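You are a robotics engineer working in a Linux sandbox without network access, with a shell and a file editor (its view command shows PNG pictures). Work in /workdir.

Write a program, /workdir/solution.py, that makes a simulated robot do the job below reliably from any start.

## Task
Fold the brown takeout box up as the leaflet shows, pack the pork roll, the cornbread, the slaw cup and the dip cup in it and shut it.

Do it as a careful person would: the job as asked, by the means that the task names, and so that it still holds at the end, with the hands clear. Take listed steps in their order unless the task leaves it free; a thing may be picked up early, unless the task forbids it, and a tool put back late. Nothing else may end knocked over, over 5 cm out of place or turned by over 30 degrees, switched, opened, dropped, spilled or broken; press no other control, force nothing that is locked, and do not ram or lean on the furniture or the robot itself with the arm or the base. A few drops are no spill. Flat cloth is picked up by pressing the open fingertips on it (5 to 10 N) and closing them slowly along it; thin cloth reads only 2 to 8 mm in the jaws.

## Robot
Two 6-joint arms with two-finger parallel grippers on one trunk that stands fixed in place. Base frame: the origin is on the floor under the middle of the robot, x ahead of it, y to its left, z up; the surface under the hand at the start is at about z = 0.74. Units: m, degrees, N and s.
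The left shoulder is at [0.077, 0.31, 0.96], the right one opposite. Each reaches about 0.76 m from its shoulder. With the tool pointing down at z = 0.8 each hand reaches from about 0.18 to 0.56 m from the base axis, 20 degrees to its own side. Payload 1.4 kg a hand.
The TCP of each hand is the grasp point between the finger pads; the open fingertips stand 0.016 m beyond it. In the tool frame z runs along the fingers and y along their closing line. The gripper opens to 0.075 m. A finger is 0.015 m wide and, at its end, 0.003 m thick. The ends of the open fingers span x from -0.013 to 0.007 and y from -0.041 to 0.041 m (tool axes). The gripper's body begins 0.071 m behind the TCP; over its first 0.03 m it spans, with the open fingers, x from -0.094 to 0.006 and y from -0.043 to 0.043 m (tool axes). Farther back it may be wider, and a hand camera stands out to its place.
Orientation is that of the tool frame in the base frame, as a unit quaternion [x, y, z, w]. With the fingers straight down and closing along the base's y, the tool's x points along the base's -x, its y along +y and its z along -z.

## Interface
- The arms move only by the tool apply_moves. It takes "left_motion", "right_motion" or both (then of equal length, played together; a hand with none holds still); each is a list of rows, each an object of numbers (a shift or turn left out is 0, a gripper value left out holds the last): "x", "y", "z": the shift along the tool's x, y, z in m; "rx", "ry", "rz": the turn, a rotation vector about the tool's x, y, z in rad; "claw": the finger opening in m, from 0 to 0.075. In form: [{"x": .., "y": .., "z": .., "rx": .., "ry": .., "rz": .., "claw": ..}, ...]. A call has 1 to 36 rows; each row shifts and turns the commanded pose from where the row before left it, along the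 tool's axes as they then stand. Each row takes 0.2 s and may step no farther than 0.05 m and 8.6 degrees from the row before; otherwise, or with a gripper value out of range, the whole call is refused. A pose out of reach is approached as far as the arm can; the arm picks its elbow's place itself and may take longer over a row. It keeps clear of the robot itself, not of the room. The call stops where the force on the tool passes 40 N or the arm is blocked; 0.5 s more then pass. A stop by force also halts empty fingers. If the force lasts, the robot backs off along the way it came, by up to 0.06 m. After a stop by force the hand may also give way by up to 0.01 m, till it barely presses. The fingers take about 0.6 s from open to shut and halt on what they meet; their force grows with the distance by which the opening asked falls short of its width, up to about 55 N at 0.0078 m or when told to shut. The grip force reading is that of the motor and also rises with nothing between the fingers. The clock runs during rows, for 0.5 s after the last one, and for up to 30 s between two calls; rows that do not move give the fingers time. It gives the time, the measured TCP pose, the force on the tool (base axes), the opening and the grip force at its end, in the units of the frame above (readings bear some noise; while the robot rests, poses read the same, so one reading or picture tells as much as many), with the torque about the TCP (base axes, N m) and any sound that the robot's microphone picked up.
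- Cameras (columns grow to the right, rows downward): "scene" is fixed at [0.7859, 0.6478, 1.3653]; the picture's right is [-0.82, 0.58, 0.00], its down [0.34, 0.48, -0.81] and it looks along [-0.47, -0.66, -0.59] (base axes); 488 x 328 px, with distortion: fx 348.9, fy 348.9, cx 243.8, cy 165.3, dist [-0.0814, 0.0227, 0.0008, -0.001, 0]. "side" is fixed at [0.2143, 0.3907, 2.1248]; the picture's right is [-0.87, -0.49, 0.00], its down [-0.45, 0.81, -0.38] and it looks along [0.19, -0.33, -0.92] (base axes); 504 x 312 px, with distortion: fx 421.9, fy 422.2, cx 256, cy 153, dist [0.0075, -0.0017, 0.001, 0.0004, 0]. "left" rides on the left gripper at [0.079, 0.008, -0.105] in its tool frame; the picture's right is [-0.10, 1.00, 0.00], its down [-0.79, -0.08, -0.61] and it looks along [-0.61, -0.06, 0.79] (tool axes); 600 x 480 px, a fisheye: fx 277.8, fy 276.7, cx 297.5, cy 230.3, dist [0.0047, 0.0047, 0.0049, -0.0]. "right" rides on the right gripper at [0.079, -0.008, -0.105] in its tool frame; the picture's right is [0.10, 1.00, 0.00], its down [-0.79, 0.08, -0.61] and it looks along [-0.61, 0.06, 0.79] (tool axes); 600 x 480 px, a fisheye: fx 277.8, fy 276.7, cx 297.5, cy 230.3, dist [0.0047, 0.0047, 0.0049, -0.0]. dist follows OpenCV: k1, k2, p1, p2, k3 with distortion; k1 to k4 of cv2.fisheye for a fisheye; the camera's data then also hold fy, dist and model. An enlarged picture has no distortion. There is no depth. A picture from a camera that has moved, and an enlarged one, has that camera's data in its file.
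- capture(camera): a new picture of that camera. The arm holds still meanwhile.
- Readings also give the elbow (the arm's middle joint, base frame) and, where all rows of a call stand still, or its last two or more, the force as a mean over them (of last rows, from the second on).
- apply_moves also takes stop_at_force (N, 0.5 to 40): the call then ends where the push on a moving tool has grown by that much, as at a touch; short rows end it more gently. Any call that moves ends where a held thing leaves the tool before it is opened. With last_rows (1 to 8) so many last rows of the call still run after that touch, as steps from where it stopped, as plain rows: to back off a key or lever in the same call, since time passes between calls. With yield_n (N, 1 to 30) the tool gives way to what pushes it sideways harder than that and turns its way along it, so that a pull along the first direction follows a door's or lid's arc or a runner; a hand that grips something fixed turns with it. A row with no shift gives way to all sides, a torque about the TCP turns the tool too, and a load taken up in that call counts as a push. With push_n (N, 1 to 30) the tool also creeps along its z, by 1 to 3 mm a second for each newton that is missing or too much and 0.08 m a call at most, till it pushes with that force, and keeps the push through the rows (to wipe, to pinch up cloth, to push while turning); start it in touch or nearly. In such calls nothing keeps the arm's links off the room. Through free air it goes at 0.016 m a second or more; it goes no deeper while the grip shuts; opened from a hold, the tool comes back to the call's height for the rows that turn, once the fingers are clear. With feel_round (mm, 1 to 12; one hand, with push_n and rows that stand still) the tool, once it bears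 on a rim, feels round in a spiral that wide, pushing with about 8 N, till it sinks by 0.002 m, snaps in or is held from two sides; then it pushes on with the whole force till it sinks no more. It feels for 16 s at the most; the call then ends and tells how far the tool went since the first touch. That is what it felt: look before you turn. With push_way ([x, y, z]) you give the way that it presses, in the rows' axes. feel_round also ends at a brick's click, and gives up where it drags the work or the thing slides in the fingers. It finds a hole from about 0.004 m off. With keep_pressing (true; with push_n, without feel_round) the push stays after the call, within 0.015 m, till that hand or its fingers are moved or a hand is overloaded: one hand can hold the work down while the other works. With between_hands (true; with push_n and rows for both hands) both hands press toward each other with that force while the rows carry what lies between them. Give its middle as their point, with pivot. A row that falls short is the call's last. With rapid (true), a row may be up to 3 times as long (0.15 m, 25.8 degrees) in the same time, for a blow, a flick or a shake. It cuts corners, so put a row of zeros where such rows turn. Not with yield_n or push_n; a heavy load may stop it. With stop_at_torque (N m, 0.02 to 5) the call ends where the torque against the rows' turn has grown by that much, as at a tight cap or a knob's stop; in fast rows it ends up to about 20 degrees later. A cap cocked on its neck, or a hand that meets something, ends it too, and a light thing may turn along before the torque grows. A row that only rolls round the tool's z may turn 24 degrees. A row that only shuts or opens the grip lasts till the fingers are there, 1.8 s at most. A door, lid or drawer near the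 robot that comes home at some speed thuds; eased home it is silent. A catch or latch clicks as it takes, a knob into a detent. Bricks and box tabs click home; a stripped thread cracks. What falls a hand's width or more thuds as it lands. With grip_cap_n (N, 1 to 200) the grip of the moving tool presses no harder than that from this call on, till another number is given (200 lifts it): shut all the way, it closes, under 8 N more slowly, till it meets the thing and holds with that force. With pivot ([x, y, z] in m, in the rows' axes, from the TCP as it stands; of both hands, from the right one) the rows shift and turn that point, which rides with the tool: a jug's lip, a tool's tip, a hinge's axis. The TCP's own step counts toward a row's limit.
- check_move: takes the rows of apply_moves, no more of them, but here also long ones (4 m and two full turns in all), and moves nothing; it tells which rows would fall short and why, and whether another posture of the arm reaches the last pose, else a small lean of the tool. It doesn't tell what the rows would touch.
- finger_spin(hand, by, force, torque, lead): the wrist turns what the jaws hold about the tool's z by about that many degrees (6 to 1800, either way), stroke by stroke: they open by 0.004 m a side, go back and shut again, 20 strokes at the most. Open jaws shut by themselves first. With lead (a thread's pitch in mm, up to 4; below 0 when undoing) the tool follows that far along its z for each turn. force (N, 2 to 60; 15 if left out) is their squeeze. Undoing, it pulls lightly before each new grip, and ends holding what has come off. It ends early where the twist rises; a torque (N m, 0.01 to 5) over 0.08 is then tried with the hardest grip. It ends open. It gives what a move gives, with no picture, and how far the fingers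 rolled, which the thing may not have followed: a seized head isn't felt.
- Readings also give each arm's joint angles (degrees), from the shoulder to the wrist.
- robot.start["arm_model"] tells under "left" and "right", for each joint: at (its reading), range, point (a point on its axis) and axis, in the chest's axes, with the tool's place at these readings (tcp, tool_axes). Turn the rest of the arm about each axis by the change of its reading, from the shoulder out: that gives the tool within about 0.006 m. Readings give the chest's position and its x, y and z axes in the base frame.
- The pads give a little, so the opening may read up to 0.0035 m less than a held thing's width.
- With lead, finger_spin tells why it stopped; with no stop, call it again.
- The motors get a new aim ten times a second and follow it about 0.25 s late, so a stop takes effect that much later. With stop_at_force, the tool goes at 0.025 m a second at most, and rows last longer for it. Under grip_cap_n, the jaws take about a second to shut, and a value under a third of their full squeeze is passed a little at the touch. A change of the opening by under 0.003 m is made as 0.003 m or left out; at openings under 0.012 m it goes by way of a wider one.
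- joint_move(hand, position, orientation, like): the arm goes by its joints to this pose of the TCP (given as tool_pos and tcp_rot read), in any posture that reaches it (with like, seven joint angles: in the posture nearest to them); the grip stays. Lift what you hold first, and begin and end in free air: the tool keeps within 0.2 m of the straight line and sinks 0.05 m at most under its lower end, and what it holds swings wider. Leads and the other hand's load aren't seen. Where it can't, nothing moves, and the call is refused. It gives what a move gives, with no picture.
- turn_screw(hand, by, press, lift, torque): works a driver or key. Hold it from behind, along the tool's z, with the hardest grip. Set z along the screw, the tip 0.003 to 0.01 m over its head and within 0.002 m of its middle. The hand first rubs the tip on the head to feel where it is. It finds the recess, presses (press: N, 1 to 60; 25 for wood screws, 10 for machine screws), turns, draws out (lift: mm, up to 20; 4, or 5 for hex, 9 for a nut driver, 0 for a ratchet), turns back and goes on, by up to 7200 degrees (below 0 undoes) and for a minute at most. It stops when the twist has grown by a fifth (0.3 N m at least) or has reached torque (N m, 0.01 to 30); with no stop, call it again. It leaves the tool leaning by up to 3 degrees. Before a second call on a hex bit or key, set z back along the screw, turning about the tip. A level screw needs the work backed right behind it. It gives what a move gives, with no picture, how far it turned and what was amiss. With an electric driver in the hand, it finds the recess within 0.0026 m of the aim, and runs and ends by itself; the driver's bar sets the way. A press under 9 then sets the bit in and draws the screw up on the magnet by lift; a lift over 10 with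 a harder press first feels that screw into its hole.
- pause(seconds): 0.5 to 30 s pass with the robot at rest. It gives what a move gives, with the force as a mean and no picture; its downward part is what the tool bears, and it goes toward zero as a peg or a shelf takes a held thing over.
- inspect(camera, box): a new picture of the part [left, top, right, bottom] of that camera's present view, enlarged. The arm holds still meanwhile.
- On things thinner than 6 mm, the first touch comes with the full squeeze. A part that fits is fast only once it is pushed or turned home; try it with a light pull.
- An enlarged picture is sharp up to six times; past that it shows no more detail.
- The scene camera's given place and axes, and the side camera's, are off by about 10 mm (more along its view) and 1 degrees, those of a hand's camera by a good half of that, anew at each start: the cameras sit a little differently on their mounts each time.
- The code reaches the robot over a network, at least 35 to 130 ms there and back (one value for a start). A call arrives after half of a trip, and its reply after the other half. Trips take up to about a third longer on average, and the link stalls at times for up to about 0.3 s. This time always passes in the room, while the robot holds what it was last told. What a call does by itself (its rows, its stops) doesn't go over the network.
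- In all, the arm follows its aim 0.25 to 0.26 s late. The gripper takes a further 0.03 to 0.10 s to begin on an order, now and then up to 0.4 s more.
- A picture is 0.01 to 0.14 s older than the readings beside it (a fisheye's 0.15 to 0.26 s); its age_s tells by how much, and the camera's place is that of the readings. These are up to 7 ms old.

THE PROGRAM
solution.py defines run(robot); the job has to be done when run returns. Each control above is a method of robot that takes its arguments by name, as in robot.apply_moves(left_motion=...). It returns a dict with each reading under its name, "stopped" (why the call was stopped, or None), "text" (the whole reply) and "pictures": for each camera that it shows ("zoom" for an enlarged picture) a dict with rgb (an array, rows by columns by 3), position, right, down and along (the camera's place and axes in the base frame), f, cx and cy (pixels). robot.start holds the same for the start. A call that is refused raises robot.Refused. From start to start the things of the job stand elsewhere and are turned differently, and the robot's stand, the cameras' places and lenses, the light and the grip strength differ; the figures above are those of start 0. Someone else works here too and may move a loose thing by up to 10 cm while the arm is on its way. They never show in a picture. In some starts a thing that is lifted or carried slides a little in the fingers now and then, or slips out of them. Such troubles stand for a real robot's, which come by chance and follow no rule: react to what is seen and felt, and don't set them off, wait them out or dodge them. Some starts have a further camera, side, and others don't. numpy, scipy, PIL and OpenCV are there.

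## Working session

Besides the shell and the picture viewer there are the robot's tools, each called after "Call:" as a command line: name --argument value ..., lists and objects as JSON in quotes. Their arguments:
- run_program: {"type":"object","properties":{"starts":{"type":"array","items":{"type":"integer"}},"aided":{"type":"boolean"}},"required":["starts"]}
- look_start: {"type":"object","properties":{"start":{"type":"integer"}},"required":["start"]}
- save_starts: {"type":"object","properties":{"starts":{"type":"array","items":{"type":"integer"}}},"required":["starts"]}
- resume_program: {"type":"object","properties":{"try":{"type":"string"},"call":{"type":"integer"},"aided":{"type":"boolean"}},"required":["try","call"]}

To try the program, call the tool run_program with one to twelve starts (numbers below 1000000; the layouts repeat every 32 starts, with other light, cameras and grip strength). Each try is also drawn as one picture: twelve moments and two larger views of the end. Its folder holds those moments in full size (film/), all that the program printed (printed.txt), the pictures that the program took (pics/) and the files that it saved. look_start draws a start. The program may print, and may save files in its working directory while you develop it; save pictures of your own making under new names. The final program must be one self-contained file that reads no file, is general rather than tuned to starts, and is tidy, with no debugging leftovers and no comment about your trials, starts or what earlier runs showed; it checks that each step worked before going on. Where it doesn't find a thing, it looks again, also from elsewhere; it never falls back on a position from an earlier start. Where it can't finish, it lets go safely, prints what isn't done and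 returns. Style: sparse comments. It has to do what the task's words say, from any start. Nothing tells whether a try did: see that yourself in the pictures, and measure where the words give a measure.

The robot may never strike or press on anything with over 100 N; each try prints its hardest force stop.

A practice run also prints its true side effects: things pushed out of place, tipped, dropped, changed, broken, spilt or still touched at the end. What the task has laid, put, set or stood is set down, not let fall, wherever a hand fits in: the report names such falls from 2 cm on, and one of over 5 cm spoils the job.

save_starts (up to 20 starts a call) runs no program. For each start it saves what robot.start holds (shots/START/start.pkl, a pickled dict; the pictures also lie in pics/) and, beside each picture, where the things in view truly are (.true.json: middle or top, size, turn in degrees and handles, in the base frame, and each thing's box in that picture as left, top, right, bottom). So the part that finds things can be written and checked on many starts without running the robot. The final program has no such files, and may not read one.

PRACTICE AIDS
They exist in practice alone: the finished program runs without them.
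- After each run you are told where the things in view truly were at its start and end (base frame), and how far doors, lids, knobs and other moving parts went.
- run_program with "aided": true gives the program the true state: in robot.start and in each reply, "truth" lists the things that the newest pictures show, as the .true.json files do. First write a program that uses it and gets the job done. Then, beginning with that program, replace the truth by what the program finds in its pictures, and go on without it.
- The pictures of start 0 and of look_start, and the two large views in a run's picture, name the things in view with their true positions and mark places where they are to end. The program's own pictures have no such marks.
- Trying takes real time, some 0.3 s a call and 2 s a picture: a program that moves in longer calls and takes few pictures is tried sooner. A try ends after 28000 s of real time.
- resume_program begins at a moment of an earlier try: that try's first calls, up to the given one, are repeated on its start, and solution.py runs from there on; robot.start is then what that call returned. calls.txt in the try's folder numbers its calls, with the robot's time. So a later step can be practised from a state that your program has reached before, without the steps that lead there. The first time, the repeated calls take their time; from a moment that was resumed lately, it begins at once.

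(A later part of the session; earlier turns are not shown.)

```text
truly, at the end (base frame, m): brown takeout box middle [0.411, 0.064, 0.741], turned 135.0 degrees; pork roll middle [0.736, 0.022, 0.759], turned 160.0 degrees; brown takeout box inside top [0.41, 0.063, 0.743], turned 135.0 degrees; cornbread middle [0.736, 0.209, 0.757], turned 130.0 degrees; slaw cup middle [0.679, 0.36, 0.76], turned -25.0 degrees; dip cup middle [0.568, 0.312, 0.756], turned -51.0 degrees; brown takeout box right side middle [0.34, 0.137, 0.768], turned to 88.9 degrees (shut 90.0, open 0.0); brown takeout box right front ear middle [0.424, 0.179, 0.769], turned to 86.9 degrees (shut 90.0, open 0.0); brown takeout box left back ear middle [0.399, -0.052, 0.769], turned to 84.9 degrees (shut 90.0, open 0.0); brown takeout box inner wall middle [0.485, 0.137, 0.807], turned to 38.9 degrees (shut 90.0, open 0.0); brown takeout box wall top middle [0.499, 0.152, 0.787], turned to 48.6 degrees (shut 90.0, open 0.0); brown takeout box left side middle [0.484, -0.008, 0.768], turned to 87.3 degrees (shut 90.0, open 0.0); brown takeout box right back ear middle [0.296, 0.052, 0.769], turned to 85.8 degrees (shut 90.0, open 0.0); brown takeout box front wall middle [0.488, 0.141, 0.762], turned to 51.6 degrees (shut 90.0, open 0.0); brown takeout box left lid wing middle [0.328, -0.185, 0.742], turned to 0.2 degrees (shut 90.0, open 0.0); brown takeout box back wall middle [0.328, -0.019, 0.741], turned to 0.0 degrees (shut 90.0, open 0.0)
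truly, parts that move: brown takeout box lid turns from 90 (shut) to 0 (open) degrees: 0 at the start, -0.3 to 0.2 on the way, 0 at the end; brown takeout box right lid wing turns from 90 (shut) to 0 (open) degrees: 0 at the start, 0 to 0.1 on the way, 0.1 at the end; brown takeout box back wall turns from 90 (shut) to 0 (open) degrees: -0 at the start, -0.3 to 0.5 on the way, 0 at the end; brown takeout box right back ear turns from 90 (shut) to 0 (open) degrees: 0 at the start, -65.1 to 155.1 on the way, 85.8 at the end; brown takeout box lid flap turns from 90 (shut) to 0 (open) degrees: 0 at the start, 0 to 0 on the way, 0 at the end; brown takeout box right front ear turns from 90 (shut) to 0 (open) degrees: -0 at the start, -65.1 to 154.8 on the way, 86.9 at the end; brown takeout box right side turns from 90 (shut) to 0 (open) degrees: 0 at the start, 0 to 157.2 on the way, 88.9 at the end; brown takeout box left lid wing turns from 90 (shut) to 0 (open) degrees: 0 at the start, 0 to 0.2 on the way, 0.2 at the end
Trouble at the step "far": the fingers have slipped over the edge of the far panel
Trouble at the step "top": the left arm was held up (stopped in row 2 (left hand): the force on the tool passed its limit at 40 N (the readings are from after the stop); the commanded pose is now the measured one)
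Trouble at the step "top": the left arm was held up (stopped in row 2 (left hand): the force on the tool passed its limit at 40 N (the readings are from after the stop); the commanded pose is now the measured one)
Trouble at the step "top": the left arm was held up (stopped in row 1 (left hand): the arm was blocked (hand on something outside); the commanded pose is now the measured one)
Trouble at the step "top": the left arm was held up (stopped in row 2 (left hand): the force on the tool passed its limit at 40 N (the readings are from after the stop); the commanded pose is now the measured one)
Stopped: the step "top" does not succeed. Not done: top, pack, far wing, near wing, flap, back, shut.

start 52: the program ran to its end; ended at 1736 s after 1191 calls; force stops 0; side effects: none; picture: runs/098_start52/film.png
truly, at the start (base frame, m): brown takeout box middle [0.389, -0.099, 0.741], turned 131.0 degrees; pork roll middle [0.635, 0.245, 0.759], turned -30.0 degrees; brown takeout box inside top [0.387, -0.1, 0.743], turned 131.0 degrees; cornbread middle [0.725, 0.134, 0.757], turned -115.0 degrees; slaw cup middle [0.548, 0.189, 0.76], turned 37.0 degrees; dip cup middle [0.613, 0.135, 0.756], turned 118.0 degrees; brown takeout box right back ear middle [0.216, -0.079, 0.741], turned to 0.0 degrees (shut 90.0, open 0.0); brown takeout box right side middle [0.305, -0.002, 0.741], turned to 0.0 degrees (shut 90.0, open 0.0); brown takeout box right front ear middle [0.393, 0.075, 0.741], turned to -0.0 degrees (shut 90.0, open 0.0); brown takeout box back wall middle [0.299, -0.176, 0.741], turned to -0.0 degrees (shut 90.0, open 0.0); brown takeout box right lid wing middle [0.134, -0.163, 0.741], turned to 0.0 degrees (shut 90.0,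 open 0.0); brown takeout box lid middle [0.214, -0.25, 0.741], turned to 0.0 degrees (shut 90.0, open 0.0); brown takeout box front wall middle [0.478, -0.021, 0.741], turned to -0.0 degrees (shut 90.0, open 0.0); brown takeout box inner wall middle [0.523, 0.018, 0.741], turned to -0.0 degrees (shut 90.0, open 0.0); brown takeout box wall top middle [0.501, -0.001, 0.741], turned to -0.0 degrees (shut 90.0, open 0.0); brown takeout box left back ear middle [0.384, -0.272, 0.741], turned to 0.0 degrees (shut 90.0, open 0.0)
truly, at the end (base frame, m): brown takeout box middle [0.43, -0.009, 0.741], turned 168.0 degrees; pork roll middle [0.426, -0.066, 0.762], turned -14.0 degrees; brown takeout box inside top [0.43, -0.011, 0.743], turned 168.0 degrees; cornbread middle [0.49, -0.002, 0.76], turned -102.0 degrees; slaw cup middle [0.377, 0.024, 0.763], turned 14.0 degrees; dip cup middle [0.435, 0.013, 0.759], turned 85.0 degrees; brown takeout box right back ear middle [0.341, -0.081, 0.768], turned to 89.5 degrees (shut 90.0, open 0.0); brown takeout box right front ear middle [0.377, 0.092, 0.768], turned to 89.6 degrees (shut 90.0, open 0.0); brown takeout box back wall middle [0.411, -0.1, 0.768], turned to 87.7 degrees (shut 90.0, open 0.0); brown takeout box wall top middle [0.448, 0.078, 0.795], turned to 81.4 degrees (shut 90.0, open 0.0); brown takeout box front wall middle [0.449, 0.081, 0.768], turned to 89.5 degrees (shut 90.0, open 0.0); brown takeout box inner wall middle [0.447, 0.074, 0.769], turned to 97.7 degrees (shut 90.0, open 0.0); brown takeout box left back ear middle [0.483, -0.11, 0.768], turned to 89.5 degrees (shut 90.0, open 0.0); brown takeout box lid middle [0.429, -0.016, 0.791], turned to 94.4 degrees (shut 90.0, open 0.0); brown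 takeout box lid flap middle [0.446, 0.069, 0.766], turned to 85.4 degrees (shut 90.0, open 0.0); brown takeout box right side middle [0.331, 0.011, 0.768], turned to 89.7 degrees (shut 90.0, open 0.0)
truly, parts that move: brown takeout box right back ear turns from 90 (shut) to 0 (open) degrees: 0 at the start, -70.8 to 151.1 on the way, 89.5 at the end; brown takeout box right side turns from 90 (shut) to 0 (open) degrees: 0 at the start, 0 to 158.9 on the way, 89.7 at the end; brown takeout box right front ear turns from 90 (shut) to 0 (open) degrees: -0 at the start, -68.6 to 161 on the way, 89.6 at the end; brown takeout box back wall turns from 90 (shut) to 0 (open) degrees: -0 at the start, -0.4 to 90.5 on the way, 87.7 at the end; brown takeout box right lid wing turns from 90 (shut) to 0 (open) degrees: 0 at the start, -0.1 to 166.9 on the way, 93.3 at the end; brown takeout box lid turns from 90 (shut) to 0 (open) degrees: 0 at the start, -2.9 to 94.4 on the way, 94.4 at the end; brown takeout box front wall turns from 90 (shut) to 0 (open) degrees: -0 at the start, -1 to 90.5 on the way, 89.5 at the end; brown takeout box inner wall turns from 90 (shut) to 0 (open) degrees: -0 at the start, -0.1 to 109.8 on the way, 97.7 at the end
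Trouble at the step "far": the fingers have slipped over the edge of the far panel

start 57: the program ran to its end; ended at 1233 s after 882 calls; force stops 0; side effects: none; picture: runs/098_start57/film.png
truly, at the start (base frame, m): brown takeout box middle [0.354, -0.152, 0.741], turned 136.0 degrees; pork roll middle [0.588, 0.029, 0.759], turned -153.0 degrees; brown takeout box inside top [0.353, -0.154, 0.743], turned 136.0 degrees; cornbread middle [0.704, -0.009, 0.757], turned -147.0 degrees; slaw cup middle [0.469, 0.094, 0.76], turned -2.0 degrees; dip cup middle [0.674, 0.139, 0.756], turned 165.0 degrees; brown takeout box back wall middle [0.271, -0.237, 0.741], turned to -0.0 degrees (shut 90.0, open 0.0); brown takeout box left side middle [0.446, -0.242, 0.741], turned to 0.0 degrees (shut 90.0, open 0.0); brown takeout box left back ear middle [0.363, -0.326, 0.741], turned to 0.0 degrees (shut 90.0, open 0.0); brown takeout box right side middle [0.262, -0.063, 0.741], turned to 0.0 degrees (shut 90.0, open 0.0); brown takeout box front wall middle [0.437, -0.068, 0.741], turned to -0.0 degrees (shut 90.0, open 0.0); brown takeout box right back ear middle [0.18, -0.147, 0.741], turned to 0.0 degrees (shut 90.0, open 0.0); brown takeout box left front ear middle [0.528, -0.158, 0.741], turned to -0.0 degrees (shut 90.0, open 0.0); brown takeout box wall top middle [0.458, -0.047, 0.741], turned to -0.0 degrees (shut 90.0, open 0.0); brown takeout box lid middle [0.192, -0.318, 0.741], turned to 0.0 degrees (shut 90.0, open 0.0); brown takeout box left lid wing middle [0.274, -0.403, 0.741], turned to 0.0 degrees (shut 90.0, open 0.0)
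truly, at the end (base frame, m): brown takeout box middle [0.417, -0.044, 0.741], turned 151.0 degrees; pork roll middle [0.712, 0.23, 0.759], turned 162.0 degrees; brown takeout box inside top [0.416, -0.045, 0.743], turned 151.0 degrees; cornbread middle [0.704, -0.009, 0.757], turned -147.0 degrees; slaw cup middle [0.53, 0.166, 0.76], turned 13.0 degrees; dip cup middle [0.674, 0.139, 0.756], turned 165.0 degrees; brown takeout box lid middle [0.303, -0.246, 0.742], turned to -0.0 degrees (shut 90.0, open 0.0); brown takeout box left lid wing middle [0.404, -0.306, 0.742], turned to 0.2 degrees (shut 90.0, open 0.0); brown takeout box left back ear middle [0.436, -0.158, 0.769], turned to 86.8 degrees (shut 90.0, open 0.0); brown takeout box back wall middle [0.359, -0.147, 0.742], turned to 0.0 degrees (shut 90.0, open 0.0); brown takeout box lid flap middle [0.25, -0.34, 0.742], turned to 0.0 degrees (shut 90.0, open 0.0); brown takeout box right front ear middle [0.398, 0.072, 0.769], turned to 82.2 degrees (shut 90.0, open 0.0); brown takeout box right back ear middle [0.309, -0.086, 0.769], turned to 86.7 degrees (shut 90.0, open 0.0); brown takeout box right side middle [0.327, 0.006, 0.768], turned to 87.3 degrees (shut 90.0, open 0.0); brown takeout box right lid wing middle [0.199, -0.191, 0.742], turned to 0.1 degrees (shut 90.0, open 0.0); brown takeout box inner wall middle [0.477, 0.064, 0.79], turned to 67.3 degrees (shut 90.0, open 0.0)
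truly, parts that move: brown takeout box back wall turns from 90 (shut) to 0 (open) degrees: -0 at the start, -0.4 to 1 on the way, 0 at the end; brown takeout box left side turns from 90 (shut) to 0 (open) degrees: 0 at the start, 0 to 157.8 on the way, 88.5 at the end; brown takeout box left back ear turns from 90 (shut) to 0 (open) degrees: 0 at the start, -66.1 to 156.3 on the way, 86.8 at the end; brown takeout box right side turns from 90 (shut) to 0 (open) degrees: 0 at the start, 0 to 156 on the way, 87.3 at the end; brown takeout box front wall turns from 90 (shut) to 0 (open) degrees: -0 at the start, -0.3 to 90.9 on the way, 26.3 at the end; brown takeout box right back ear turns from 90 (shut) to 0 (open) degrees: 0 at the start, -59.8 to 156.4 on the way, 86.7 at the end; brown takeout box left front ear turns from 90 (shut) to 0 (open) degrees: -0 at the start, -66.2 to 163.6 on the way, 90.1 at the end; brown takeout box wall top turns from 90 (shut) to 0 (open) degrees: -0 at the start, -0 to 77 on the way, 40.9 at the end
Trouble at the step "near": the pork roll is not firmly in the hand
Trouble at the step "far": the fingers have slipped over the edge of the far panel
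Trouble at the step "top": the left arm was held up (stopped in row 2 (left hand): the arm was blocked (hand on something outside); the commanded pose is now the measured one)
Trouble at the step "top": the left arm was held up (stopped in row 2 (left hand): the arm was blocked (hand on something outside); the commanded pose is now the measured one)
Trouble at the step "top": the inner panel is stuck
Stopped: the step "top" does not succeed. Not done: top, pack, far wing, near wing, flap, back, shut.

start 60: the program ran to its end; ended at 1834 s after 1313 calls; force stops 0; side effects: none; picture: runs/098_start60/film.png
truly, at the start (base frame, m): brown takeout box middle [0.275, -0.156, 0.741], turned 137.0 degrees; pork roll middle [0.482, 0.102, 0.759], turned -139.0 degrees; brown takeout box inside top [0.274, -0.158, 0.743], turned 137.0 degrees; cornbread middle [0.602, 0.153, 0.757], turned -13.0 degrees; slaw cup middle [0.664, -0.028, 0.76], turned -15.0 degrees; dip cup middle [0.589, -0.117, 0.756], turned -11.0 degrees; brown takeout box left side middle [0.368, -0.244, 0.741], turned to 0.0 degrees (shut 90.0, open 0.0); brown takeout box left front ear middle [0.449, -0.158, 0.741], turned to -0.0 degrees (shut 90.0, open 0.0); brown takeout box front wall middle [0.356, -0.07, 0.741], turned to -0.0 degrees (shut 90.0, open 0.0); brown takeout box wall top middle [0.376, -0.048, 0.741], turned to -0.0 degrees (shut 90.0, open 0.0); brown takeout box left back ear middle [0.288, -0.33, 0.741], turned to 0.0 degrees (shut 90.0, open 0.0); brown takeout box inner wall middle [0.396, -0.027, 0.741], turned to -0.0 degrees (shut 90.0, open 0.0); brown takeout box back wall middle [0.194, -0.242, 0.741], turned to -0.0 degrees (shut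 90.0, open 0.0); brown takeout box right side middle [0.181, -0.069, 0.741], turned to 0.0 degrees (shut 90.0, open 0.0); leaflet middle [0.479, -0.429, 0.873], turned -132.0 degrees; brown takeout box right front ear middle [0.262, 0.017, 0.741], turned to -0.0 degrees (shut 90.0, open 0.0)
truly, at the end (base frame, m): brown takeout box middle [0.558, 0.055, 0.741], turned 138.0 degrees; pork roll middle [0.522, 0.014, 0.762], turned 137.0 degrees; brown takeout box inside top [0.557, 0.054, 0.743], turned 138.0 degrees; cornbread middle [0.529, 0.117, 0.76], turned -41.0 degrees; slaw cup middle [0.613, 0.035, 0.763], turned 48.0 degrees; dip cup middle [0.568, 0.069, 0.759], turned -50.0 degrees; brown takeout box right back ear middle [0.443, 0.036, 0.768], turned to 84.7 degrees (shut 90.0, open 0.0); brown takeout box right side middle [0.483, 0.123, 0.768], turned to 89.7 degrees (shut 90.0, open 0.0); brown takeout box right lid wing middle [0.318, -0.044, 0.757], turned to 46.5 degrees (shut 90.0, open 0.0); brown takeout box lid flap middle [0.33, -0.197, 0.742], turned to 0.2 degrees (shut 90.0, open 0.0); brown takeout box left lid wing middle [0.472, -0.184, 0.762], turned to 91.5 degrees (shut 90.0, open 0.0); brown takeout box back wall middle [0.479, -0.032, 0.741], turned to 0.0 degrees (shut 90.0, open 0.0); brown takeout box right front ear middle [0.564, 0.169, 0.768], turned to 89.6 degrees (shut 90.0, open 0.0); brown takeout box lid middle [0.403, -0.116, 0.741], turned to -0.0 degrees (shut 90.0, open 0.0); leaflet middle [0.479, -0.429, 0.873], turned -132.0 degrees; brown takeout box wall top middle [0.617, 0.121, 0.795], turned to 81.6 degrees (shut 90.0, open 0.0)
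truly, parts that move: brown takeout box left side turns from 90 (shut) to 0 (open) degrees: 0 at the start, 0 to 159.1 on the way, 89.6 at the end; brown takeout box left front ear turns from 90 (shut) to 0 (open) degrees: -0 at the start, -71 to 157.5 on the way, 89.6 at the end; brown takeout box front wall turns from 90 (shut) to 0 (open) degrees: -0 at the start, -1.7 to 91.5 on the way, 89.5 at the end; brown takeout box wall top turns from 90 (shut) to 0 (open) degrees: -0 at the start, -0 to 97.6 on the way, 81.6 at the end; brown takeout box left back ear turns from 90 (shut) to 0 (open) degrees: 0 at the start, -71 to 160 on the way, 88.2 at the end; brown takeout box inner wall turns from 90 (shut) to 0 (open) degrees: -0 at the start, -1 to 109.6 on the way, 97.5 at the end; brown takeout box back wall turns from 90 (shut) to 0 (open) degrees: -0 at the start, -0.9 to 0.4 on the way, 0 at the end; brown takeout box right side turns from 90 (shut) to 0 (open) degrees: 0 at the start, 0 to 159.1 on the way, 89.7 at the end
Trouble at the step "far front ear": the far front ear panel is stuck
Trouble at the step "pack": the hands can't get at the pork roll
Trouble at the step "pack": the slaw cup is not to be seen in the box
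Trouble at the step "pack": the hands can't get at the dip cup
Trouble at the step "near wing": the left arm was held up (stopped in row 2 (left hand): the arm was blocked (hand on something outside); the commanded pose is now the measured one)
Trouble at the step "near wing": the left arm was held up (stopped in row 2 (left hand): the arm was blocked (hand on something outside); the commanded pose is now the measured one)

start 61: the program ran to its end; ended at 1770 s after 1206 calls; force stops 0; side effects: none; picture: runs/098_start61/film.png
truly, at the start (base frame, m): brown takeout box middle [0.28, -0.227, 0.741], turned 142.0 degrees; pork roll middle [0.606, 0.102, 0.759], turned -105.0 degrees; brown takeout box inside top [0.279, -0.229, 0.743], turned 142.0 degrees; cornbread middle [0.416, 0.064, 0.757], turned -35.0 degrees; slaw cup middle [0.509, -0.023, 0.76], turned -43.0 degrees; dip cup middle [0.586, -0.107, 0.756], turned 94.0 degrees; brown takeout box front wall middle [0.352, -0.134, 0.741], turned to -0.0 degrees (shut 90.0, open 0.0); brown takeout box right side middle [0.178, -0.149, 0.741], turned to 0.0 degrees (shut 90.0, open 0.0); brown takeout box wall top middle [0.37, -0.11, 0.741], turned to -0.0 degrees (shut 90.0, open 0.0); brown takeout box right front ear middle [0.25, -0.056, 0.741], turned to -0.0 degrees (shut 90.0, open 0.0); brown takeout box inner wall middle [0.388, -0.087, 0.741], turned to -0.0 degrees (shut 90.0, open 0.0); brown takeout box back wall middle [0.208, -0.321, 0.741], turned to -0.0 degrees (shut 90.0, open 0.0); brown takeout box left side middle [0.381, -0.306, 0.741], turned to 0.0 degrees (shut 90.0, open 0.0); brown takeout box left front ear middle [0.453, -0.212, 0.741], turned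 to -0.0 degrees (shut 90.0, open 0.0); brown takeout box right back ear middle [0.107, -0.242, 0.741], turned to 0.0 degrees (shut 90.0, open 0.0); brown takeout box left back ear middle [0.309, -0.399, 0.741], turned to 0.0 degrees (shut 90.0, open 0.0)
truly, at the end (base frame, m): brown takeout box middle [0.546, 0.012, 0.741], turned 138.0 degrees; pork roll middle [0.511, -0.032, 0.762], turned -42.0 degrees; brown takeout box inside top [0.545, 0.011, 0.743], turned 138.0 degrees; cornbread middle [0.601, -0.01, 0.76], turned -41.0 degrees; slaw cup middle [0.52, 0.071, 0.763], turned -41.0 degrees; dip cup middle [0.553, 0.032, 0.759], turned 35.0 degrees; brown takeout box right back ear middle [0.431, -0.008, 0.768], turned to 83.6 degrees (shut 90.0, open 0.0); brown takeout box lid flap middle [0.32, -0.242, 0.742], turned to 0.6 degrees (shut 90.0, open 0.0); brown takeout box right side middle [0.47, 0.079, 0.768], turned to 90.0 degrees (shut 90.0, open 0.0); brown takeout box right lid wing middle [0.307, -0.089, 0.757], turned to 47.5 degrees (shut 90.0, open 0.0); brown takeout box left lid wing middle [0.462, -0.228, 0.762], turned to 88.6 degrees (shut 90.0, open 0.0); leaflet middle [0.475, -0.497, 0.873], turned -142.0 degrees; brown takeout box lid middle [0.392, -0.161, 0.741], turned to -0.0 degrees (shut 90.0, open 0.0); brown takeout box back wall middle [0.467, -0.076, 0.741], turned to 0.0 degrees (shut 90.0, open 0.0); brown takeout box right front ear middle [0.551, 0.126, 0.768], turned to 89.6 degrees (shut 90.0, open 0.0); brown takeout box wall top middle [0.605, 0.078, 0.795], turned to 81.6 degrees (shut 90.0, open 0.0)
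truly, parts that move: brown takeout box front wall turns from 90 (shut) to 0 (open) degrees: -0 at the start, -0.5 to 90.7 on the way, 89.5 at the end; brown takeout box right side turns from 90 (shut) to 0 (open) degrees: 0 at the start, 0 to 158.6 on the way, 90 at the end; brown takeout box wall top turns from 90 (shut) to 0 (open) degrees: -0 at the start, -0.1 to 98.3 on the way, 81.6 at the end; brown takeout box right front ear turns from 90 (shut) to 0 (open) degrees: -0 at the start, -69.5 to 172 on the way, 89.6 at the end; brown takeout box inner wall turns from 90 (shut) to 0 (open) degrees: -0 at the start, -0.4 to 107.8 on the way, 97.5 at the end; brown takeout box back wall turns from 90 (shut) to 0 (open) degrees: -0 at the start, -0.9 to 0.4 on the way, 0 at the end; brown takeout box left side turns from 90 (shut) to 0 (open) degrees: 0 at the start, 0 to 154.7 on the way, 88.8 at the end; brown takeout box left front ear turns from 90 (shut) to 0 (open) degrees: -0 at the start, -56.1 to 163.4 on the way, 89.6 at the end
Trouble at the step "near front ear": the near front ear panel is stuck
Trouble at the step "far wing": the card has slid away
Trouble at the step "far wing": the fingers have slipped over the edge of the far wing panel
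```

```bash
cd /workdir && ls && wc -l src/*.py && ls runs | tail -15
```

```text
blank.png
build.py
dbg
dev
ed.py
f26.err
f4.err
fmap.py
fmap26.txt
fmap4.txt
found.pkl
geo.py
last.sh
lay.py
lay2.py
layouts.pkl
ld.py
lg.sh
lint.py
lock
log.txt
m.png
m2.png
mk.sh
mk097
mock.py
mock1.txt
mock_a.txt
mock_b.txt
mock_src.py
mont.py
nip3.py
nipstat.py
nipstat2.py
nt.py
obs.pkl
old
ov.py
pics
res.sh
runs
settle.txt
shots
smap.py
solution.py
src
src_091
src_092
src_095
src_096
src_097
src_098
src_bak1
src_bak2
start0
t.py
t1.py
t2.py
t20.py
t21.py
t3.py
t4.py
t5.py
t_cmd.py
t_dip.py
t_ear.py
t_emap.py
t_fit.py
t_food.py
t_front.py
t_gl.py
t_grip.py
t_lab.py
t_lay.py
t_look.py
t_nips.py
t_ov.py
t_pk.py
t_pk2.py
t_pk3.py
t_scan.py
t_tint.py
t_top.py
t_vis.py
t_way.py
tools
tp.py
tv.py
x_full.txt
x_mix.txt
x_nip.txt
x_nip2.txt
x_nip3.txt
x_nip4.txt
x_roll.txt
   163 src/a_core.py
   357 src/b_model.py
   356 src/c_see.py
   237 src/d_arm.py
   754 src/e_plan.py
   215 src/f_cell.py
   456 src/g_hands.py
   256 src/h_job.py
  2794 total
097_start30
097_start4
097_start8
098_start32
098_start35
098_start38
098_start39
098_start42
098_start45
098_start47
098_start48
098_start52
098_start57
098_start60
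098_start61
```

```bash
cd /workdir && cat src/g_hands.py
```

```text
class Pin:
    """Shut fingers that hold the card down and meet the other hand's push."""

    def __init__(self, arm, tip, R, load):
        arm.path([Point(tip - UP * 0.002, R, rows=2), Point(tip, R, -UP * 4), Point(tip, R, -UP * load)], step=0.02)
        log('   pin', arm.name, (arm.pos - tip) * 1000)  #D
        arm.check(0.015)
        self.arm, self.load, self.anchor, self.counter = arm, load, arm.pos, ZERO

    @property
    def slid(self):
        return (self.arm.pos - self.anchor) * [1, 1, 0]

    def against(self, way):
        self.counter = capped(self.counter - self.slid * 40, 1.5)
        return [Point(*self.arm.goal, capped(self.counter - point.force * [1, 1, 0], 0.45 * self.load) - UP * self.load) for point in way]

    def lift(self):
        tip, R = self.arm.goal[0] + self.slid, self.arm.goal[1]
        self.arm.path([Point(tip, R, -UP * 3), Point(tip + UP * 0.008, R), Point(tip - R[:, 2] * 0.04, R)], step=0.02)


def braced(arm, pin, way, **options):
    """Moves one hand while the other meets its push; tells how far the held card has slid."""
    play({arm: way} | ({pin.arm: pin.against(way)} if pin else {}), step=0.02, **options)
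    if pin and norm(pin.slid) > 0.025:
        raise Failed('the card has slid away')
    return pin.slid if pin else ZERO


def pose_of(touch, R):
    return touch.tips(touch.turn @ R), touch.turn @ R


def withdraw(arm, claw=None, rows=0):
    tip, R = arm.goal
    arm.path([Point(tip, R, claw=claw, rows=rows)] * bool(rows) + [Point(tip - R[:, 2] * 0.05, R)], grip_cap_n=200)


# For each food: the squeeze, the opening under which the fingers sit snugly, and its weight.
HOLDS = {'pork roll': (4.5, 0.046, 2), 'cornbread': (4, 0.046, 0.6), 'slaw cup': (6, 0.055, 0.8), 'dip cup': (6, 0.05, 0.5)}


class Hands(Cell):
    """The things that the hands can do."""

    @property
    def locked(self):
        return self.box.angles['top'] == LOCKED['top']

    @property
    def clicks(self):
        return sum(arm.clicks for arm in self.arms)

    def pair_plans(self, box, name, but=()):
        sweeps, spots, load = pair_job(box, name)
        spots = [spot for spot in spots if self.table.inside(spot) > 0.02]
        arms = self.arms[::-1] if name in ('near',) + CHAIN + FRONT_EARS else self.arms
        things = [(middle, R, half - 0.005 * (name == 'back')) for middle, R, half in self.things(but, box)]
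        return plan_pair(arms, sweeps, spots, load, things), load

    def enter(self, option, way=None):
        """Brings the hand to just before its first touch."""
        arm, first = option.arm, option.sweep.touches[0]
        tip, R = pose_of(first, option.R)
        self.follow(arm, self.way_to(arm, option.entry, R, first.width) if way is None else way, first.width)
        self.glance(arm)
        arm.go(tip + first.away * 0.012)
        arm.settle()
        arm.check()

    def pair(self, name):
        """Holds the card down with one hand and brings the other to the panel."""
        plans, load = self.pair_plans(self.box, name)
        for merit, option, spot, grip in [plan for plan in plans[:6] if plan.merit > 0.15]:
            arm, first = option.arm, option.sweep.touches[0]
            q = arm.other.joints(spot, grip)
            pinning = cloud(arm.other, q, [q, loaded(arm.other.name, q, -UP * load)])
            try:
                self.make_way(arm, pinning)
                ways = self.way_to(arm.other, spot - grip[:, 2] * 0.04, grip), self.way_to(arm, option.entry, first.turn @ option.R, first.width, pinning)
            except Failed:
                log('   no way')  #D
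                continue
            log(' pair %.2f' % merit, name, arm.name, 'z', option.R[:, 2] @ self.box.R, 'x', option.R[:, 0] @ self.box.R, 'pin', self.box.b(spot)[:2] * 1000, grip[:, 2] @ self.box.R)  #D
            self.follow(arm.other, ways[0])
            self.glance(arm.other)
            arm.other.go(spot + UP * 0.006)
            arm.other.settle(2)
            arm.other.check()
            pin = Pin(arm.other, spot, grip, load)
            self.enter(option, ways[1])
            return arm, pin, option
        raise Failed(f'the hands can\'t get at the {name} panel together')

    def part(self, arm, pin):
        self.watch([arm])
        pin.lift()

    def stroke(self, arm, pin, R, touches):
        """Follows the touches, and pushes harder where the panel lags; tells the poses that it went through."""
        poses, first = [pose_of(touch, R) for touch in touches], touches[0]
        slid = drift = found = ZERO
        if first.thrust:
            tip, axes = poses[0]
            down = -UP * 1.5 * (tip[2] - lowest(axes) < TABLE + 0.003)
            slid = braced(arm, pin, [Point(tip - first.away * 0.004, axes, down, rows=3), Point(tip, axes, down - first.away * first.thrust, rows=3)])
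            found = first.away * np.clip((arm.pos - slid - tip) @ first.away, -0.006, 0.008)
            say(arm, first, tip + slid, slid)  #D
        extra = 0.0
        for (tip, axes), touch, before in zip(poses[1:], touches[1:], touches):
            extra *= max(0, touch.away @ before.away) ** 2
            for _ in range(4 if touch is touches[-1] else touch.rounds):
                drift, force = touch.trim(drift), touch.force - touch.away * extra
                point = Point(tip + slid + found + drift, axes, force * arm.bearable(tip, axes, force, LAG + 0.008 - norm(drift)), claw=touch.width, rows=2)
                slid = braced(arm, pin, [point], grip_cap_n=30)
                say(arm, touch, tip + slid + found, slid)  #D
                error = tip + slid + found - arm.pos
                lag = -error @ touch.away
                drift, extra = np.clip(drift + 0.7 * error, -0.025, 0.025), np.clip(extra + 200 * lag, 0, 6)
                if touch.stuck(error):
                    raise Failed(f'the {touch.name} panel is stuck')
                if lag < -0.012 and touch.thrust > 4:
                    raise Failed(f'the fingers have slipped over the edge of the {touch.name} panel')
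                if -0.008 < lag < 0.0025:
                    break
        return [Point(tip + slid + found, axes) for tip, axes in poses]

    def crease(self, arm, pin, touch, R):
        """Bears on a folded wall till it has sunk far enough to stay upright afterwards."""
        hinge, M = self.box.bent({touch.name: 0}).hinge(touch.name)

        def polar():
            out, along, up = (arm.pos - hinge) @ M
            return 0.044 - np.hypot(out, up), np.degrees(np.arctan2(up, out)), along

        along, sunk, pull, first = polar()[2], 0.0, 0.0, None
        for step in range(11):
            short, _, now = polar()
            pull += 80 * short
            axes = M @ ry(-137 - sunk)
            force = axes[:, 2] * norm(touch.force) * np.clip(0.044 / (0.044 - short), 1, 1.35) * min(1, 0.35 * (step + 1))
            force = force * arm.bearable(arm.pos, R, force) + axes[:, 0] * np.clip(pull + 200 * short, -4, 5)
            braced(arm, pin, [Point(arm.pos + M[:, 1] * (along - now), R, force, rows=3)])
            first = first or polar()[1]
            sunk = max(0, polar()[1] - first)
            log('   crease short %.1f a %.1f sunk %.1f' % (polar()[0] * 1000, polar()[1], sunk), force @ axes, tstr(touch.name))  #D
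            if sunk > 19:
                break

    def fold(self, name):
        arm, pin, option = self.pair(name)
        touches = [touch for touch in option.sweep.touches if norm(touch.force) < 8]
        way = self.stroke(arm, pin, option.R, touches)
        if len(touches) < len(option.sweep.touches):
            self.crease(arm, pin, option.sweep.touches[-1], option.R)
        else:
            self.robot.pause(seconds=2)
        log('   held', tstr())  #D
        turned, hinge = outcome(name, self.box), HINGE.get(name, name)
        braced(arm, pin, [point for point, touch in zip(way, touches) if touch.box.angles[hinge] > turned[hinge] - 28][::-1])
        self.box.angles.update(turned)
        tip, R = arm.goal
        braced(arm, pin, [Point(tip - R[:, 2] * 0.05, R)])
        self.part(arm, pin)
        self.look(list(turned))

    def straighten(self, wall):
        """Stands a wall right up, so that its ear lies low enough for the inner wall to pass over it."""
        boxes = [self.box.bent({wall: a}) for a in (self.box.angles[wall], 90, 95)]
        merit, _, option = plan_haul(self.arms, boxes, [name for name in WALLS + EARS if wall in lineage(name)], self.things())
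        log(' straighten %.2f' % merit, wall)  #D
        if merit > 0.2:
            self.haul(option)
            self.box.angles[wall] = 87
            self.look([wall])

    def clamp(self, arm, pin, tip, R, squeeze):
        """Shuts the fingers on the front wall and its inner wall, no harder than it takes; tells whether these now lie together."""
        for cap in squeeze, squeeze + 6, 32, 50:
            braced(arm, pin, [Point(tip, R, claw=0, rows=8)], grip_cap_n=cap)
            log('   clamp', cap, arm.width * 1000, arm.squeeze, (arm.pos - tip) @ self.box.R * 1000, arm.clicks, tstr(CHAIN))  #D
            if arm.width < 0.0115:
                break
        return 0.005 < arm.width < 0.015

    def lock_front(self):
        """Rolls the inner wall over and draws its tabs down into their slots with a grip that is light enough to slide on the front wall."""
        for wall in [wall for wall in WALLS if self.box.angles[wall] < 87]:
            self.straighten(wall)
        checkpoint(self, 'top')  #D
        arm, pin, option = self.pair('top')
        last, R = option.sweep.touches[-1], option.R
        tip = self.stroke(arm, pin, R, option.sweep.touches)[-1].tip + Saddle(self.box, last.along, 0.0085, 0.042, 0.01, 0, 1).tips(R) - last.tips(R)
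        for squeeze in 14, 10, 7, 12, 17, 5, 9:
            if not self.clamp(arm, pin, tip, R, squeeze):
                break
            tip = np.r_[arm.pos[:2], tip[2]]
            if self.clicks < 2:
                arm.path([Point(tip, R, -UP * 22 * arm.bearable(tip, R, -UP * 22), rows=7)] * 2)
                log('   push %.2f' % arm.bearable(tip, R, -UP * 22), arm.width * 1000, arm.squeeze, (arm.pos - tip) @ self.box.R * 1000, arm.clicks, tstr())  #D
                arm.path([Point(arm.pos, R, -UP * 2, rows=3)])
            if self.clicks >= 2:
                break
            arm.path([Point(arm.pos, R, claw=0.015, rows=3), Point(tip, R, rows=2)], grip_cap_n=200)
            log('   eased', arm.width * 1000, (arm.pos - tip) @ self.box.R * 1000, tstr(CHAIN))  #D
        self.box.angles.update(LOCKED)
        arm.path([Point(arm.pos, R, claw=0.045, rows=5), Point(tip + UP * 0.06, R)], grip_cap_n=200)
        self.part(arm, pin)
        if self.clicks >= 2:
            self.look()
        else:
            self.see_front()

    def see_front(self, spread=0.0):
        """Looks at the front wall and its inner wall, whose two creases can't be told apart."""
        angles = self.box.angles
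        angles.update(top=0, inner=angles['top'] + angles['inner'])
        self.look(['front', 'inner'], spread)
        bend = angles['inner']
        angles.update(LOCKED if angles['front'] > 82 and bend > 140 else {'top': bend / 2, 'inner': bend / 2} if angles['front'] > 30 else {})
        for arm in self.arms:
            arm.clicks *= self.locked

    def land(self, arm, bite, roll, share):
        high = bite.point(roll, WIDE, 0.02 + bite.length * sind(bite.box.angles[bite.name]))
        self.clear_for(arm, bite.moments())
        self.travel(arm, *high[:2], WIDE)
        self.glance(arm)
        arm.path([bite.point(roll, WIDE, 0.007)])
        arm.settle(2)
        arm.path([bite.point(roll, WIDE, -0.001, rows=2), bite.point(roll, WIDE, 0, 2.5, 0, share, rows=2), bite.point(roll, WIDE, 0, 9, 0, share, rows=2)])
        arm.check()

    def let_go(self, arm, bite, roll):
        bite.foot = bite.foot + 0.7 * bite.slip(arm, roll)
        way = bite.point(roll, arm.width, 0, 8), bite.point(roll, WIDE, 0, 5, claw=WIDE, rows=3), bite.point(roll * 0.7, WIDE, 0.008), bite.point(0, WIDE, 0.07)
        arm.path(way, grip_cap_n=200)

    def nip(self, arm, bite, load):
        """Takes the panel between its edge and the crease and rolls it up. The hand bears inward to spare the inner finger's hold."""
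        angle = bite.box.angles[bite.name]
        roll, share, reach = min(2, angle / 8 * (angle > 7) - 2), 0.2 * (angle < 7), bite.length * cosd(angle)
        self.land(arm, bite, roll, 2 * share)
        st('press', bite, arm)  #D
        arm.path([bite.point(roll, reach + bite.behind - 0.001, 0, 12, 1, share, claw=reach + 0.002, rows=5)], grip_cap_n=5)
        st('close', bite, arm)  #D
        bite.foot = bite.foot + 0.7 * bite.slip(arm, roll)
        down = min(load, NIP * arm.bearable(*bite.point(bite.top / 3, arm.width, 0, NIP, 0.3 * NIP)[:3]))
        inward, edge = 0.3 * down, 0.62 * down + 5
        arm.path([bite.point(roll, arm.width, 0, down, inward, share, rows=2), bite.point(roll, arm.width, 0, down, inward, share, claw=reach - 0.002, rows=2)],
                 grip_cap_n=edge - inward / 2)
        st('load', bite, arm)  #D
        for k, roll in enumerate(np.linspace(5, bite.top, 7)):
            width, cap = arm.width, max(3, edge - roll / 30 - (inward * cosd(roll) + down * sind(roll)) / 2)
            try:
                arm.path([bite.point(roll, width - roll / 40000, 0, down, inward, 0, 0.2, claw=reach - 0.0055 + 0.0035 * (k % 2), rows=2 + (k == 0))], grip_cap_n=cap)
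            except Failed:
                break
            st('r%d' % roll, bite, arm)  #D
            if arm.width < width - 0.005:
                break
        self.let_go(arm, bite, roll)

    def lift(self, name, least):
        """Nips a flat panel till it stands high enough for a finger to get under it."""
        arms = self.arms
        for _ in range(4):
            merit, arm, bite = plan_bite(arms, self.box, name, self.things()) if slope(self.box, name) < least else NO_PLAN
            if merit < 0.1:
                break
            log(' nip %.2f' % merit, name, arm.name, 'top', bite.top, bite.stance[:, 2], bite.stance[:, 0])  #D
            self.nip(arm, bite, max(17, NIP - 3 * arm.overloads))
            self.box.angles[name], arms = max(self.box.angles[name], 8), [arm]
            self.look([name], hands=arms)
        arms[0].overloads = 0
        if slope(self.box, name) < STEPS[name].nip - 1:
            raise Failed(f'the {name} panel stays flat')

    def lift_lid(self):
        """Raises the lid by a wing, so that it stays off the table."""
        arm, pin, option = self.pair('back')
        way = [Point(*pose_of(touch, option.R), touch.box.hinge('lid')[1] @ vec(0.5, 0, 1), rows=2) for touch in option.sweep.touches]
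        arm.go(way[0].tip)
        arm.grip(0, 8)
        log('   wing', arm.width * 1000, arm.squeeze)  #D
        for point in way[1:]:
            braced(arm, pin, [point])
            say(arm, option.sweep.touches[0], point.tip, pin.slid)  #D
        self.robot.pause(seconds=5)
        log('   held', tstr())  #D
        braced(arm, pin, [Point(*point[:2]) for point in way[-2:1:-1] or way[:1]])
        withdraw(arm, 0.03, 3)
        self.box.angles.update(back=18, lid=1)
        self.part(arm, pin)
        self.look(['back'])

    def shut(self):
        merit, arm, how = plan_shut(self.arms, self.box, self.things())
        if merit < 0.15:
            raise Failed('the hands can\'t get at the lid together')
        (press, tuck, stop), other = how, arm.other
        log(' shut %.2f' % merit, arm.name, press.R[:, 2] @ self.box.R, (tuck.sweep.touches[0].turn @ tuck.R)[:, 2] @ self.box.R, stop.R[:, 2] @ self.box.R)  #D
        self.make_way(other, press.balls)
        self.enter(press)
        self.stroke(arm, None, press.R, press.sweep.touches)
        self.box.angles.update(back=90, lid=67)
        self.enter(tuck)
        first, caged, *touches = tuck.sweep.touches
        other.go(*pose_of(caged, tuck.R))
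        other.settle(1)
        arm.path([Point(arm.pos + first.away * 0.015, press.R), Point(arm.pos + first.away * 0.02 - press.R[:, 2] * 0.03, press.R)])
        log('   caged', tstr())  #D
        self.box.angles.update(back=86, lid=71)
        foot = stop.sweep.touches[0]
        tip = foot.tips(stop.R) - foot.away * 0.001
        self.travel(arm, stop.entry, stop.R)
        for point, times in (tip + foot.away * 0.011 + UP * 0.004, 2), (tip + UP * 0.003, 1):
            arm.go(point)
            arm.settle(times)
        pin, drift = Pin(arm, tip, stop.R, 8), ZERO
        for touch in touches:
            tip, R = pose_of(touch, tuck.R)
            for _ in range(4):
                slid = braced(other, pin, [Point(tip + drift, R, touch.force, claw=touch.width, rows=2)])
                say(other, touch, tip, slid)  #D
                error = tip - other.pos
                drift = np.clip(drift + 0.7 * error, -0.025, 0.025)
                if error @ touch.inward < 0.002 and abs(error @ touch.away) < 0.003:
                    break
        self.robot.pause(seconds=5)
        other.path([Point(other.pos + UP * z, R, rows=2) for z in (0.004, 0.012, 0.03, 0.06)])
        self.box.angles.update(back=89, lid=92, flap=86)
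        self.part(other, pin)
        self.watch()
        self.robot.pause(seconds=8)
        self.look(['back', 'lid'])

    def drag(self, arm, spot, stance, goal):
        """Slides the flat card with the open fingers pressed on it. It slips under them, and so stops short of the goal."""
        R = self.box.R @ stance
        tip, end = (box.w(spot) + UP * lowest(R) for box in (self.box, goal))
        self.clear_for(arm, [(point, R, -UP * DRAG) for point in (tip, (tip + end) / 2, end)])
        self.travel(arm, tip + UP * 0.05, R, WIDE)
        self.glance(arm)
        arm.go(tip + UP * 0.006)
        arm.settle(2)
        arm.path([Point(tip - UP * 0.002, R, rows=2), Point(tip, R, -UP * DRAG, rows=2)])
        arm.check(0.015)
        start, pull = arm.pos, unit(end - tip) * DRAG * 0.4
        arm.path([Point(tip, R, pull - UP * DRAG), Point(end, R, pull - UP * DRAG)], step=0.015)
        arm.path([Point(end, R, pull - UP * DRAG + capped((end - arm.pos) * [150, 150, 0], 2), rows=2)])
        log('   left', (end - arm.pos) * 1000, tstr())  #D
        self.box.set(*(self.box.c + (arm.pos - start) * 0.72)[:2], self.box.yaw)
        tip = np.r_[arm.pos[:2], tip[2]]
        arm.path([Point(tip, R, -UP * DRAG, rows=2), Point(tip, R, -UP * 2), Point(tip + UP * 0.01, R), Point(tip + UP * 0.05, R)], step=0.02)

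    def haul(self, option):
        """Takes an upright panel through the option's states, and the box with it."""
        arm, touches = option.arm, option.sweep.touches
        self.clear_for(arm, [(touch.P - touch.turn @ option.R[:, 2] * back, touch.turn @ option.R, ZERO) for touch in touches for back in (0, 0.06)])
        self.enter(option)
        arm.go(touches[0].P)
        arm.grip(0, 20)
        log('   wall', touches[0].name, arm.width * 1000, arm.squeeze, tstr())  #D
        if arm.width < 0.018:
            arm.path([Point(touch.P, touch.turn @ option.R, -UP * 0.5) for touch in touches[1:]], step=0.02, turn=5)
            arm.settle()
            self.box.set(*(touches[-1].box.c + arm.pos - touches[-1].P)[:2], touches[-1].box.yaw)
            log('   left', (arm.pos - touches[-1].P) * 1000, tstr())  #D
        arm.path([Point(*arm.goal, claw=0.027, rows=3)], grip_cap_n=200)
        arm.bias, arm.goal = np.zeros(6), (arm.pos, arm.goal[1])
        withdraw(arm)

    def hover(self, name, goals):
        """Brings the open hand over the food as its camera shows it; tells how to carry it from there."""
        for _ in range(4):
            food = self.foods[name]
            merit, arm, how = plan_carry(self.arms, food, goals, self.box, self.things([name]))
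            if not arm:
                break
            tip, R, goal, turn = how
            log(' carry %.2f' % merit, name, arm.name, tip * 1000, R[:, 2], goal.pose * [1000, 1000, 1], '%.0f' % turn)  #D
            self.clear_for(arm, [(at.w(tip) + UP * z, at.R @ R, ZERO) for at in stations(food, goal, turn)[::2] for z in (0, HIGH)])
            self.travel(arm, food.w(tip) + UP * 0.065, food.R @ R, food.wide)
            arm.go(food.w(tip) + UP * 0.045)
            arm.settle(2)
            low = arm.camera(arm.q)[0][2] < TABLE + food.size[2] + 0.08
            found = self.spot(name, self.shots(food.c + hor(vec(0, 90, 180, 270)) * 0.1, [arm]) if low else [self.shot(arm.name)], food.c, 0.03)
            if not found:
                self.find_foods([name], food.c, 0.14)
                continue
            period = food.turns()[1]
            change = 0 if food.round else (found.yaw - food.yaw + period / 2) % period - period / 2
            self.foods[name] = Food(name, *found.c[:2], food.yaw + change)
            log('   seen', (found.c - food.c) * 1000, '%.1f' % change)  #D
            if norm(found.c - food.c) < 0.008 and abs(change) < 8:
                return arm, tip, R, goal, turn - change
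        raise Failed(f'the hands can\'t get at the {name}')

    def take(self, arm, food, tip, R):
        """Lowers the open fingers round the food and shuts them till they sit snugly."""
        squeeze, snug, weight = HOLDS[food.name]
        arm.go(food.w(tip) + UP * 0.03, food.R @ R)
        arm.go(food.w(tip), step=0.015)
        arm.settle(2)
        arm.check()
        for k in range(3):
            arm.path([Point(food.w(tip) + UP * 0.002 * k, food.R @ R, claw=0, rows=4)], grip_cap_n=squeeze + 0.6 * k)
            log('   shut', arm.width * 1000, arm.squeeze, (arm.pos - food.w(tip)) * 1000, fstr(food.name))  #D
            if arm.width < snug:
                break
        arm.burden = UP * weight

    def set_down(self, arm, food, tip, R):
        """Lowers the held food onto that place and leaves it there."""
        end = food.w(tip)
        arm.go(end + UP * 0.006, food.R @ R, step=0.02)
        arm.settle(1)
        arm.go(end - UP * 0.003, step=0.005)
        log('   down', arm.width * 1000, (arm.pos - end) * 1000, fstr(food.name))  #D
        arm.burden = ZERO
        arm.path([Point(end, food.R @ R, claw=min(food.wide, max(food.loose, arm.width + 0.009)), rows=4)], grip_cap_n=200)
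        arm.go(end + UP * HIGH, step=0.02)

    def carry(self, name, goals):
        """Takes the food to one of the goals; tells where it was set down."""
        arm, tip, R, goal, turn = self.hover(name, goals)
        food = self.foods[name]
        stops, goal = stations(food, goal, turn), Food(name, *goal.c[:2], food.yaw + turn, goal.floor)
        way = [Point(at.w(tip) + UP * z, at.R @ R) for at, z in zip(stops, heights(arm, stops, tip, R, self.box, self.things([name])))]
        self.take(arm, food, tip, R)
        width = arm.width
        try:
            for leg, step in ([Point(food.w(tip) + UP * LOW, food.R @ R)], 0.006), (way, 0.03):
                if not max(0.6 * food.size[1], width - 0.005) < arm.width < food.size[1] + 0.012:
                    raise Failed(f'the {name} is not firmly in the hand')
                arm.path(leg, slips=0, step=step)
                log('   leg', arm.width * 1000, arm.squeeze, (arm.pos - arm.goal[0]) * 1000, fstr(name))  #D
            arm.settle(2)
            if arm.width < width - 0.008:
                raise Failed(f'the {name} has slipped from the hand')
        except Failed:
            arm.take_stock()
            if arm.width > 0.6 * food.size[1]:
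                arm.path(way[np.argmin([apart(arm.goal, point) for point in way])::-1])
                self.set_down(arm, food, tip, R)
            self.foods[name] = stops[np.argmin([apart(arm.goal, point) for point in way])]
            raise
        if goal.floor > TABLE:
            self.glance(arm)
        self.set_down(arm, goal, tip, R)
        self.foods[name] = goal
        return arm
```

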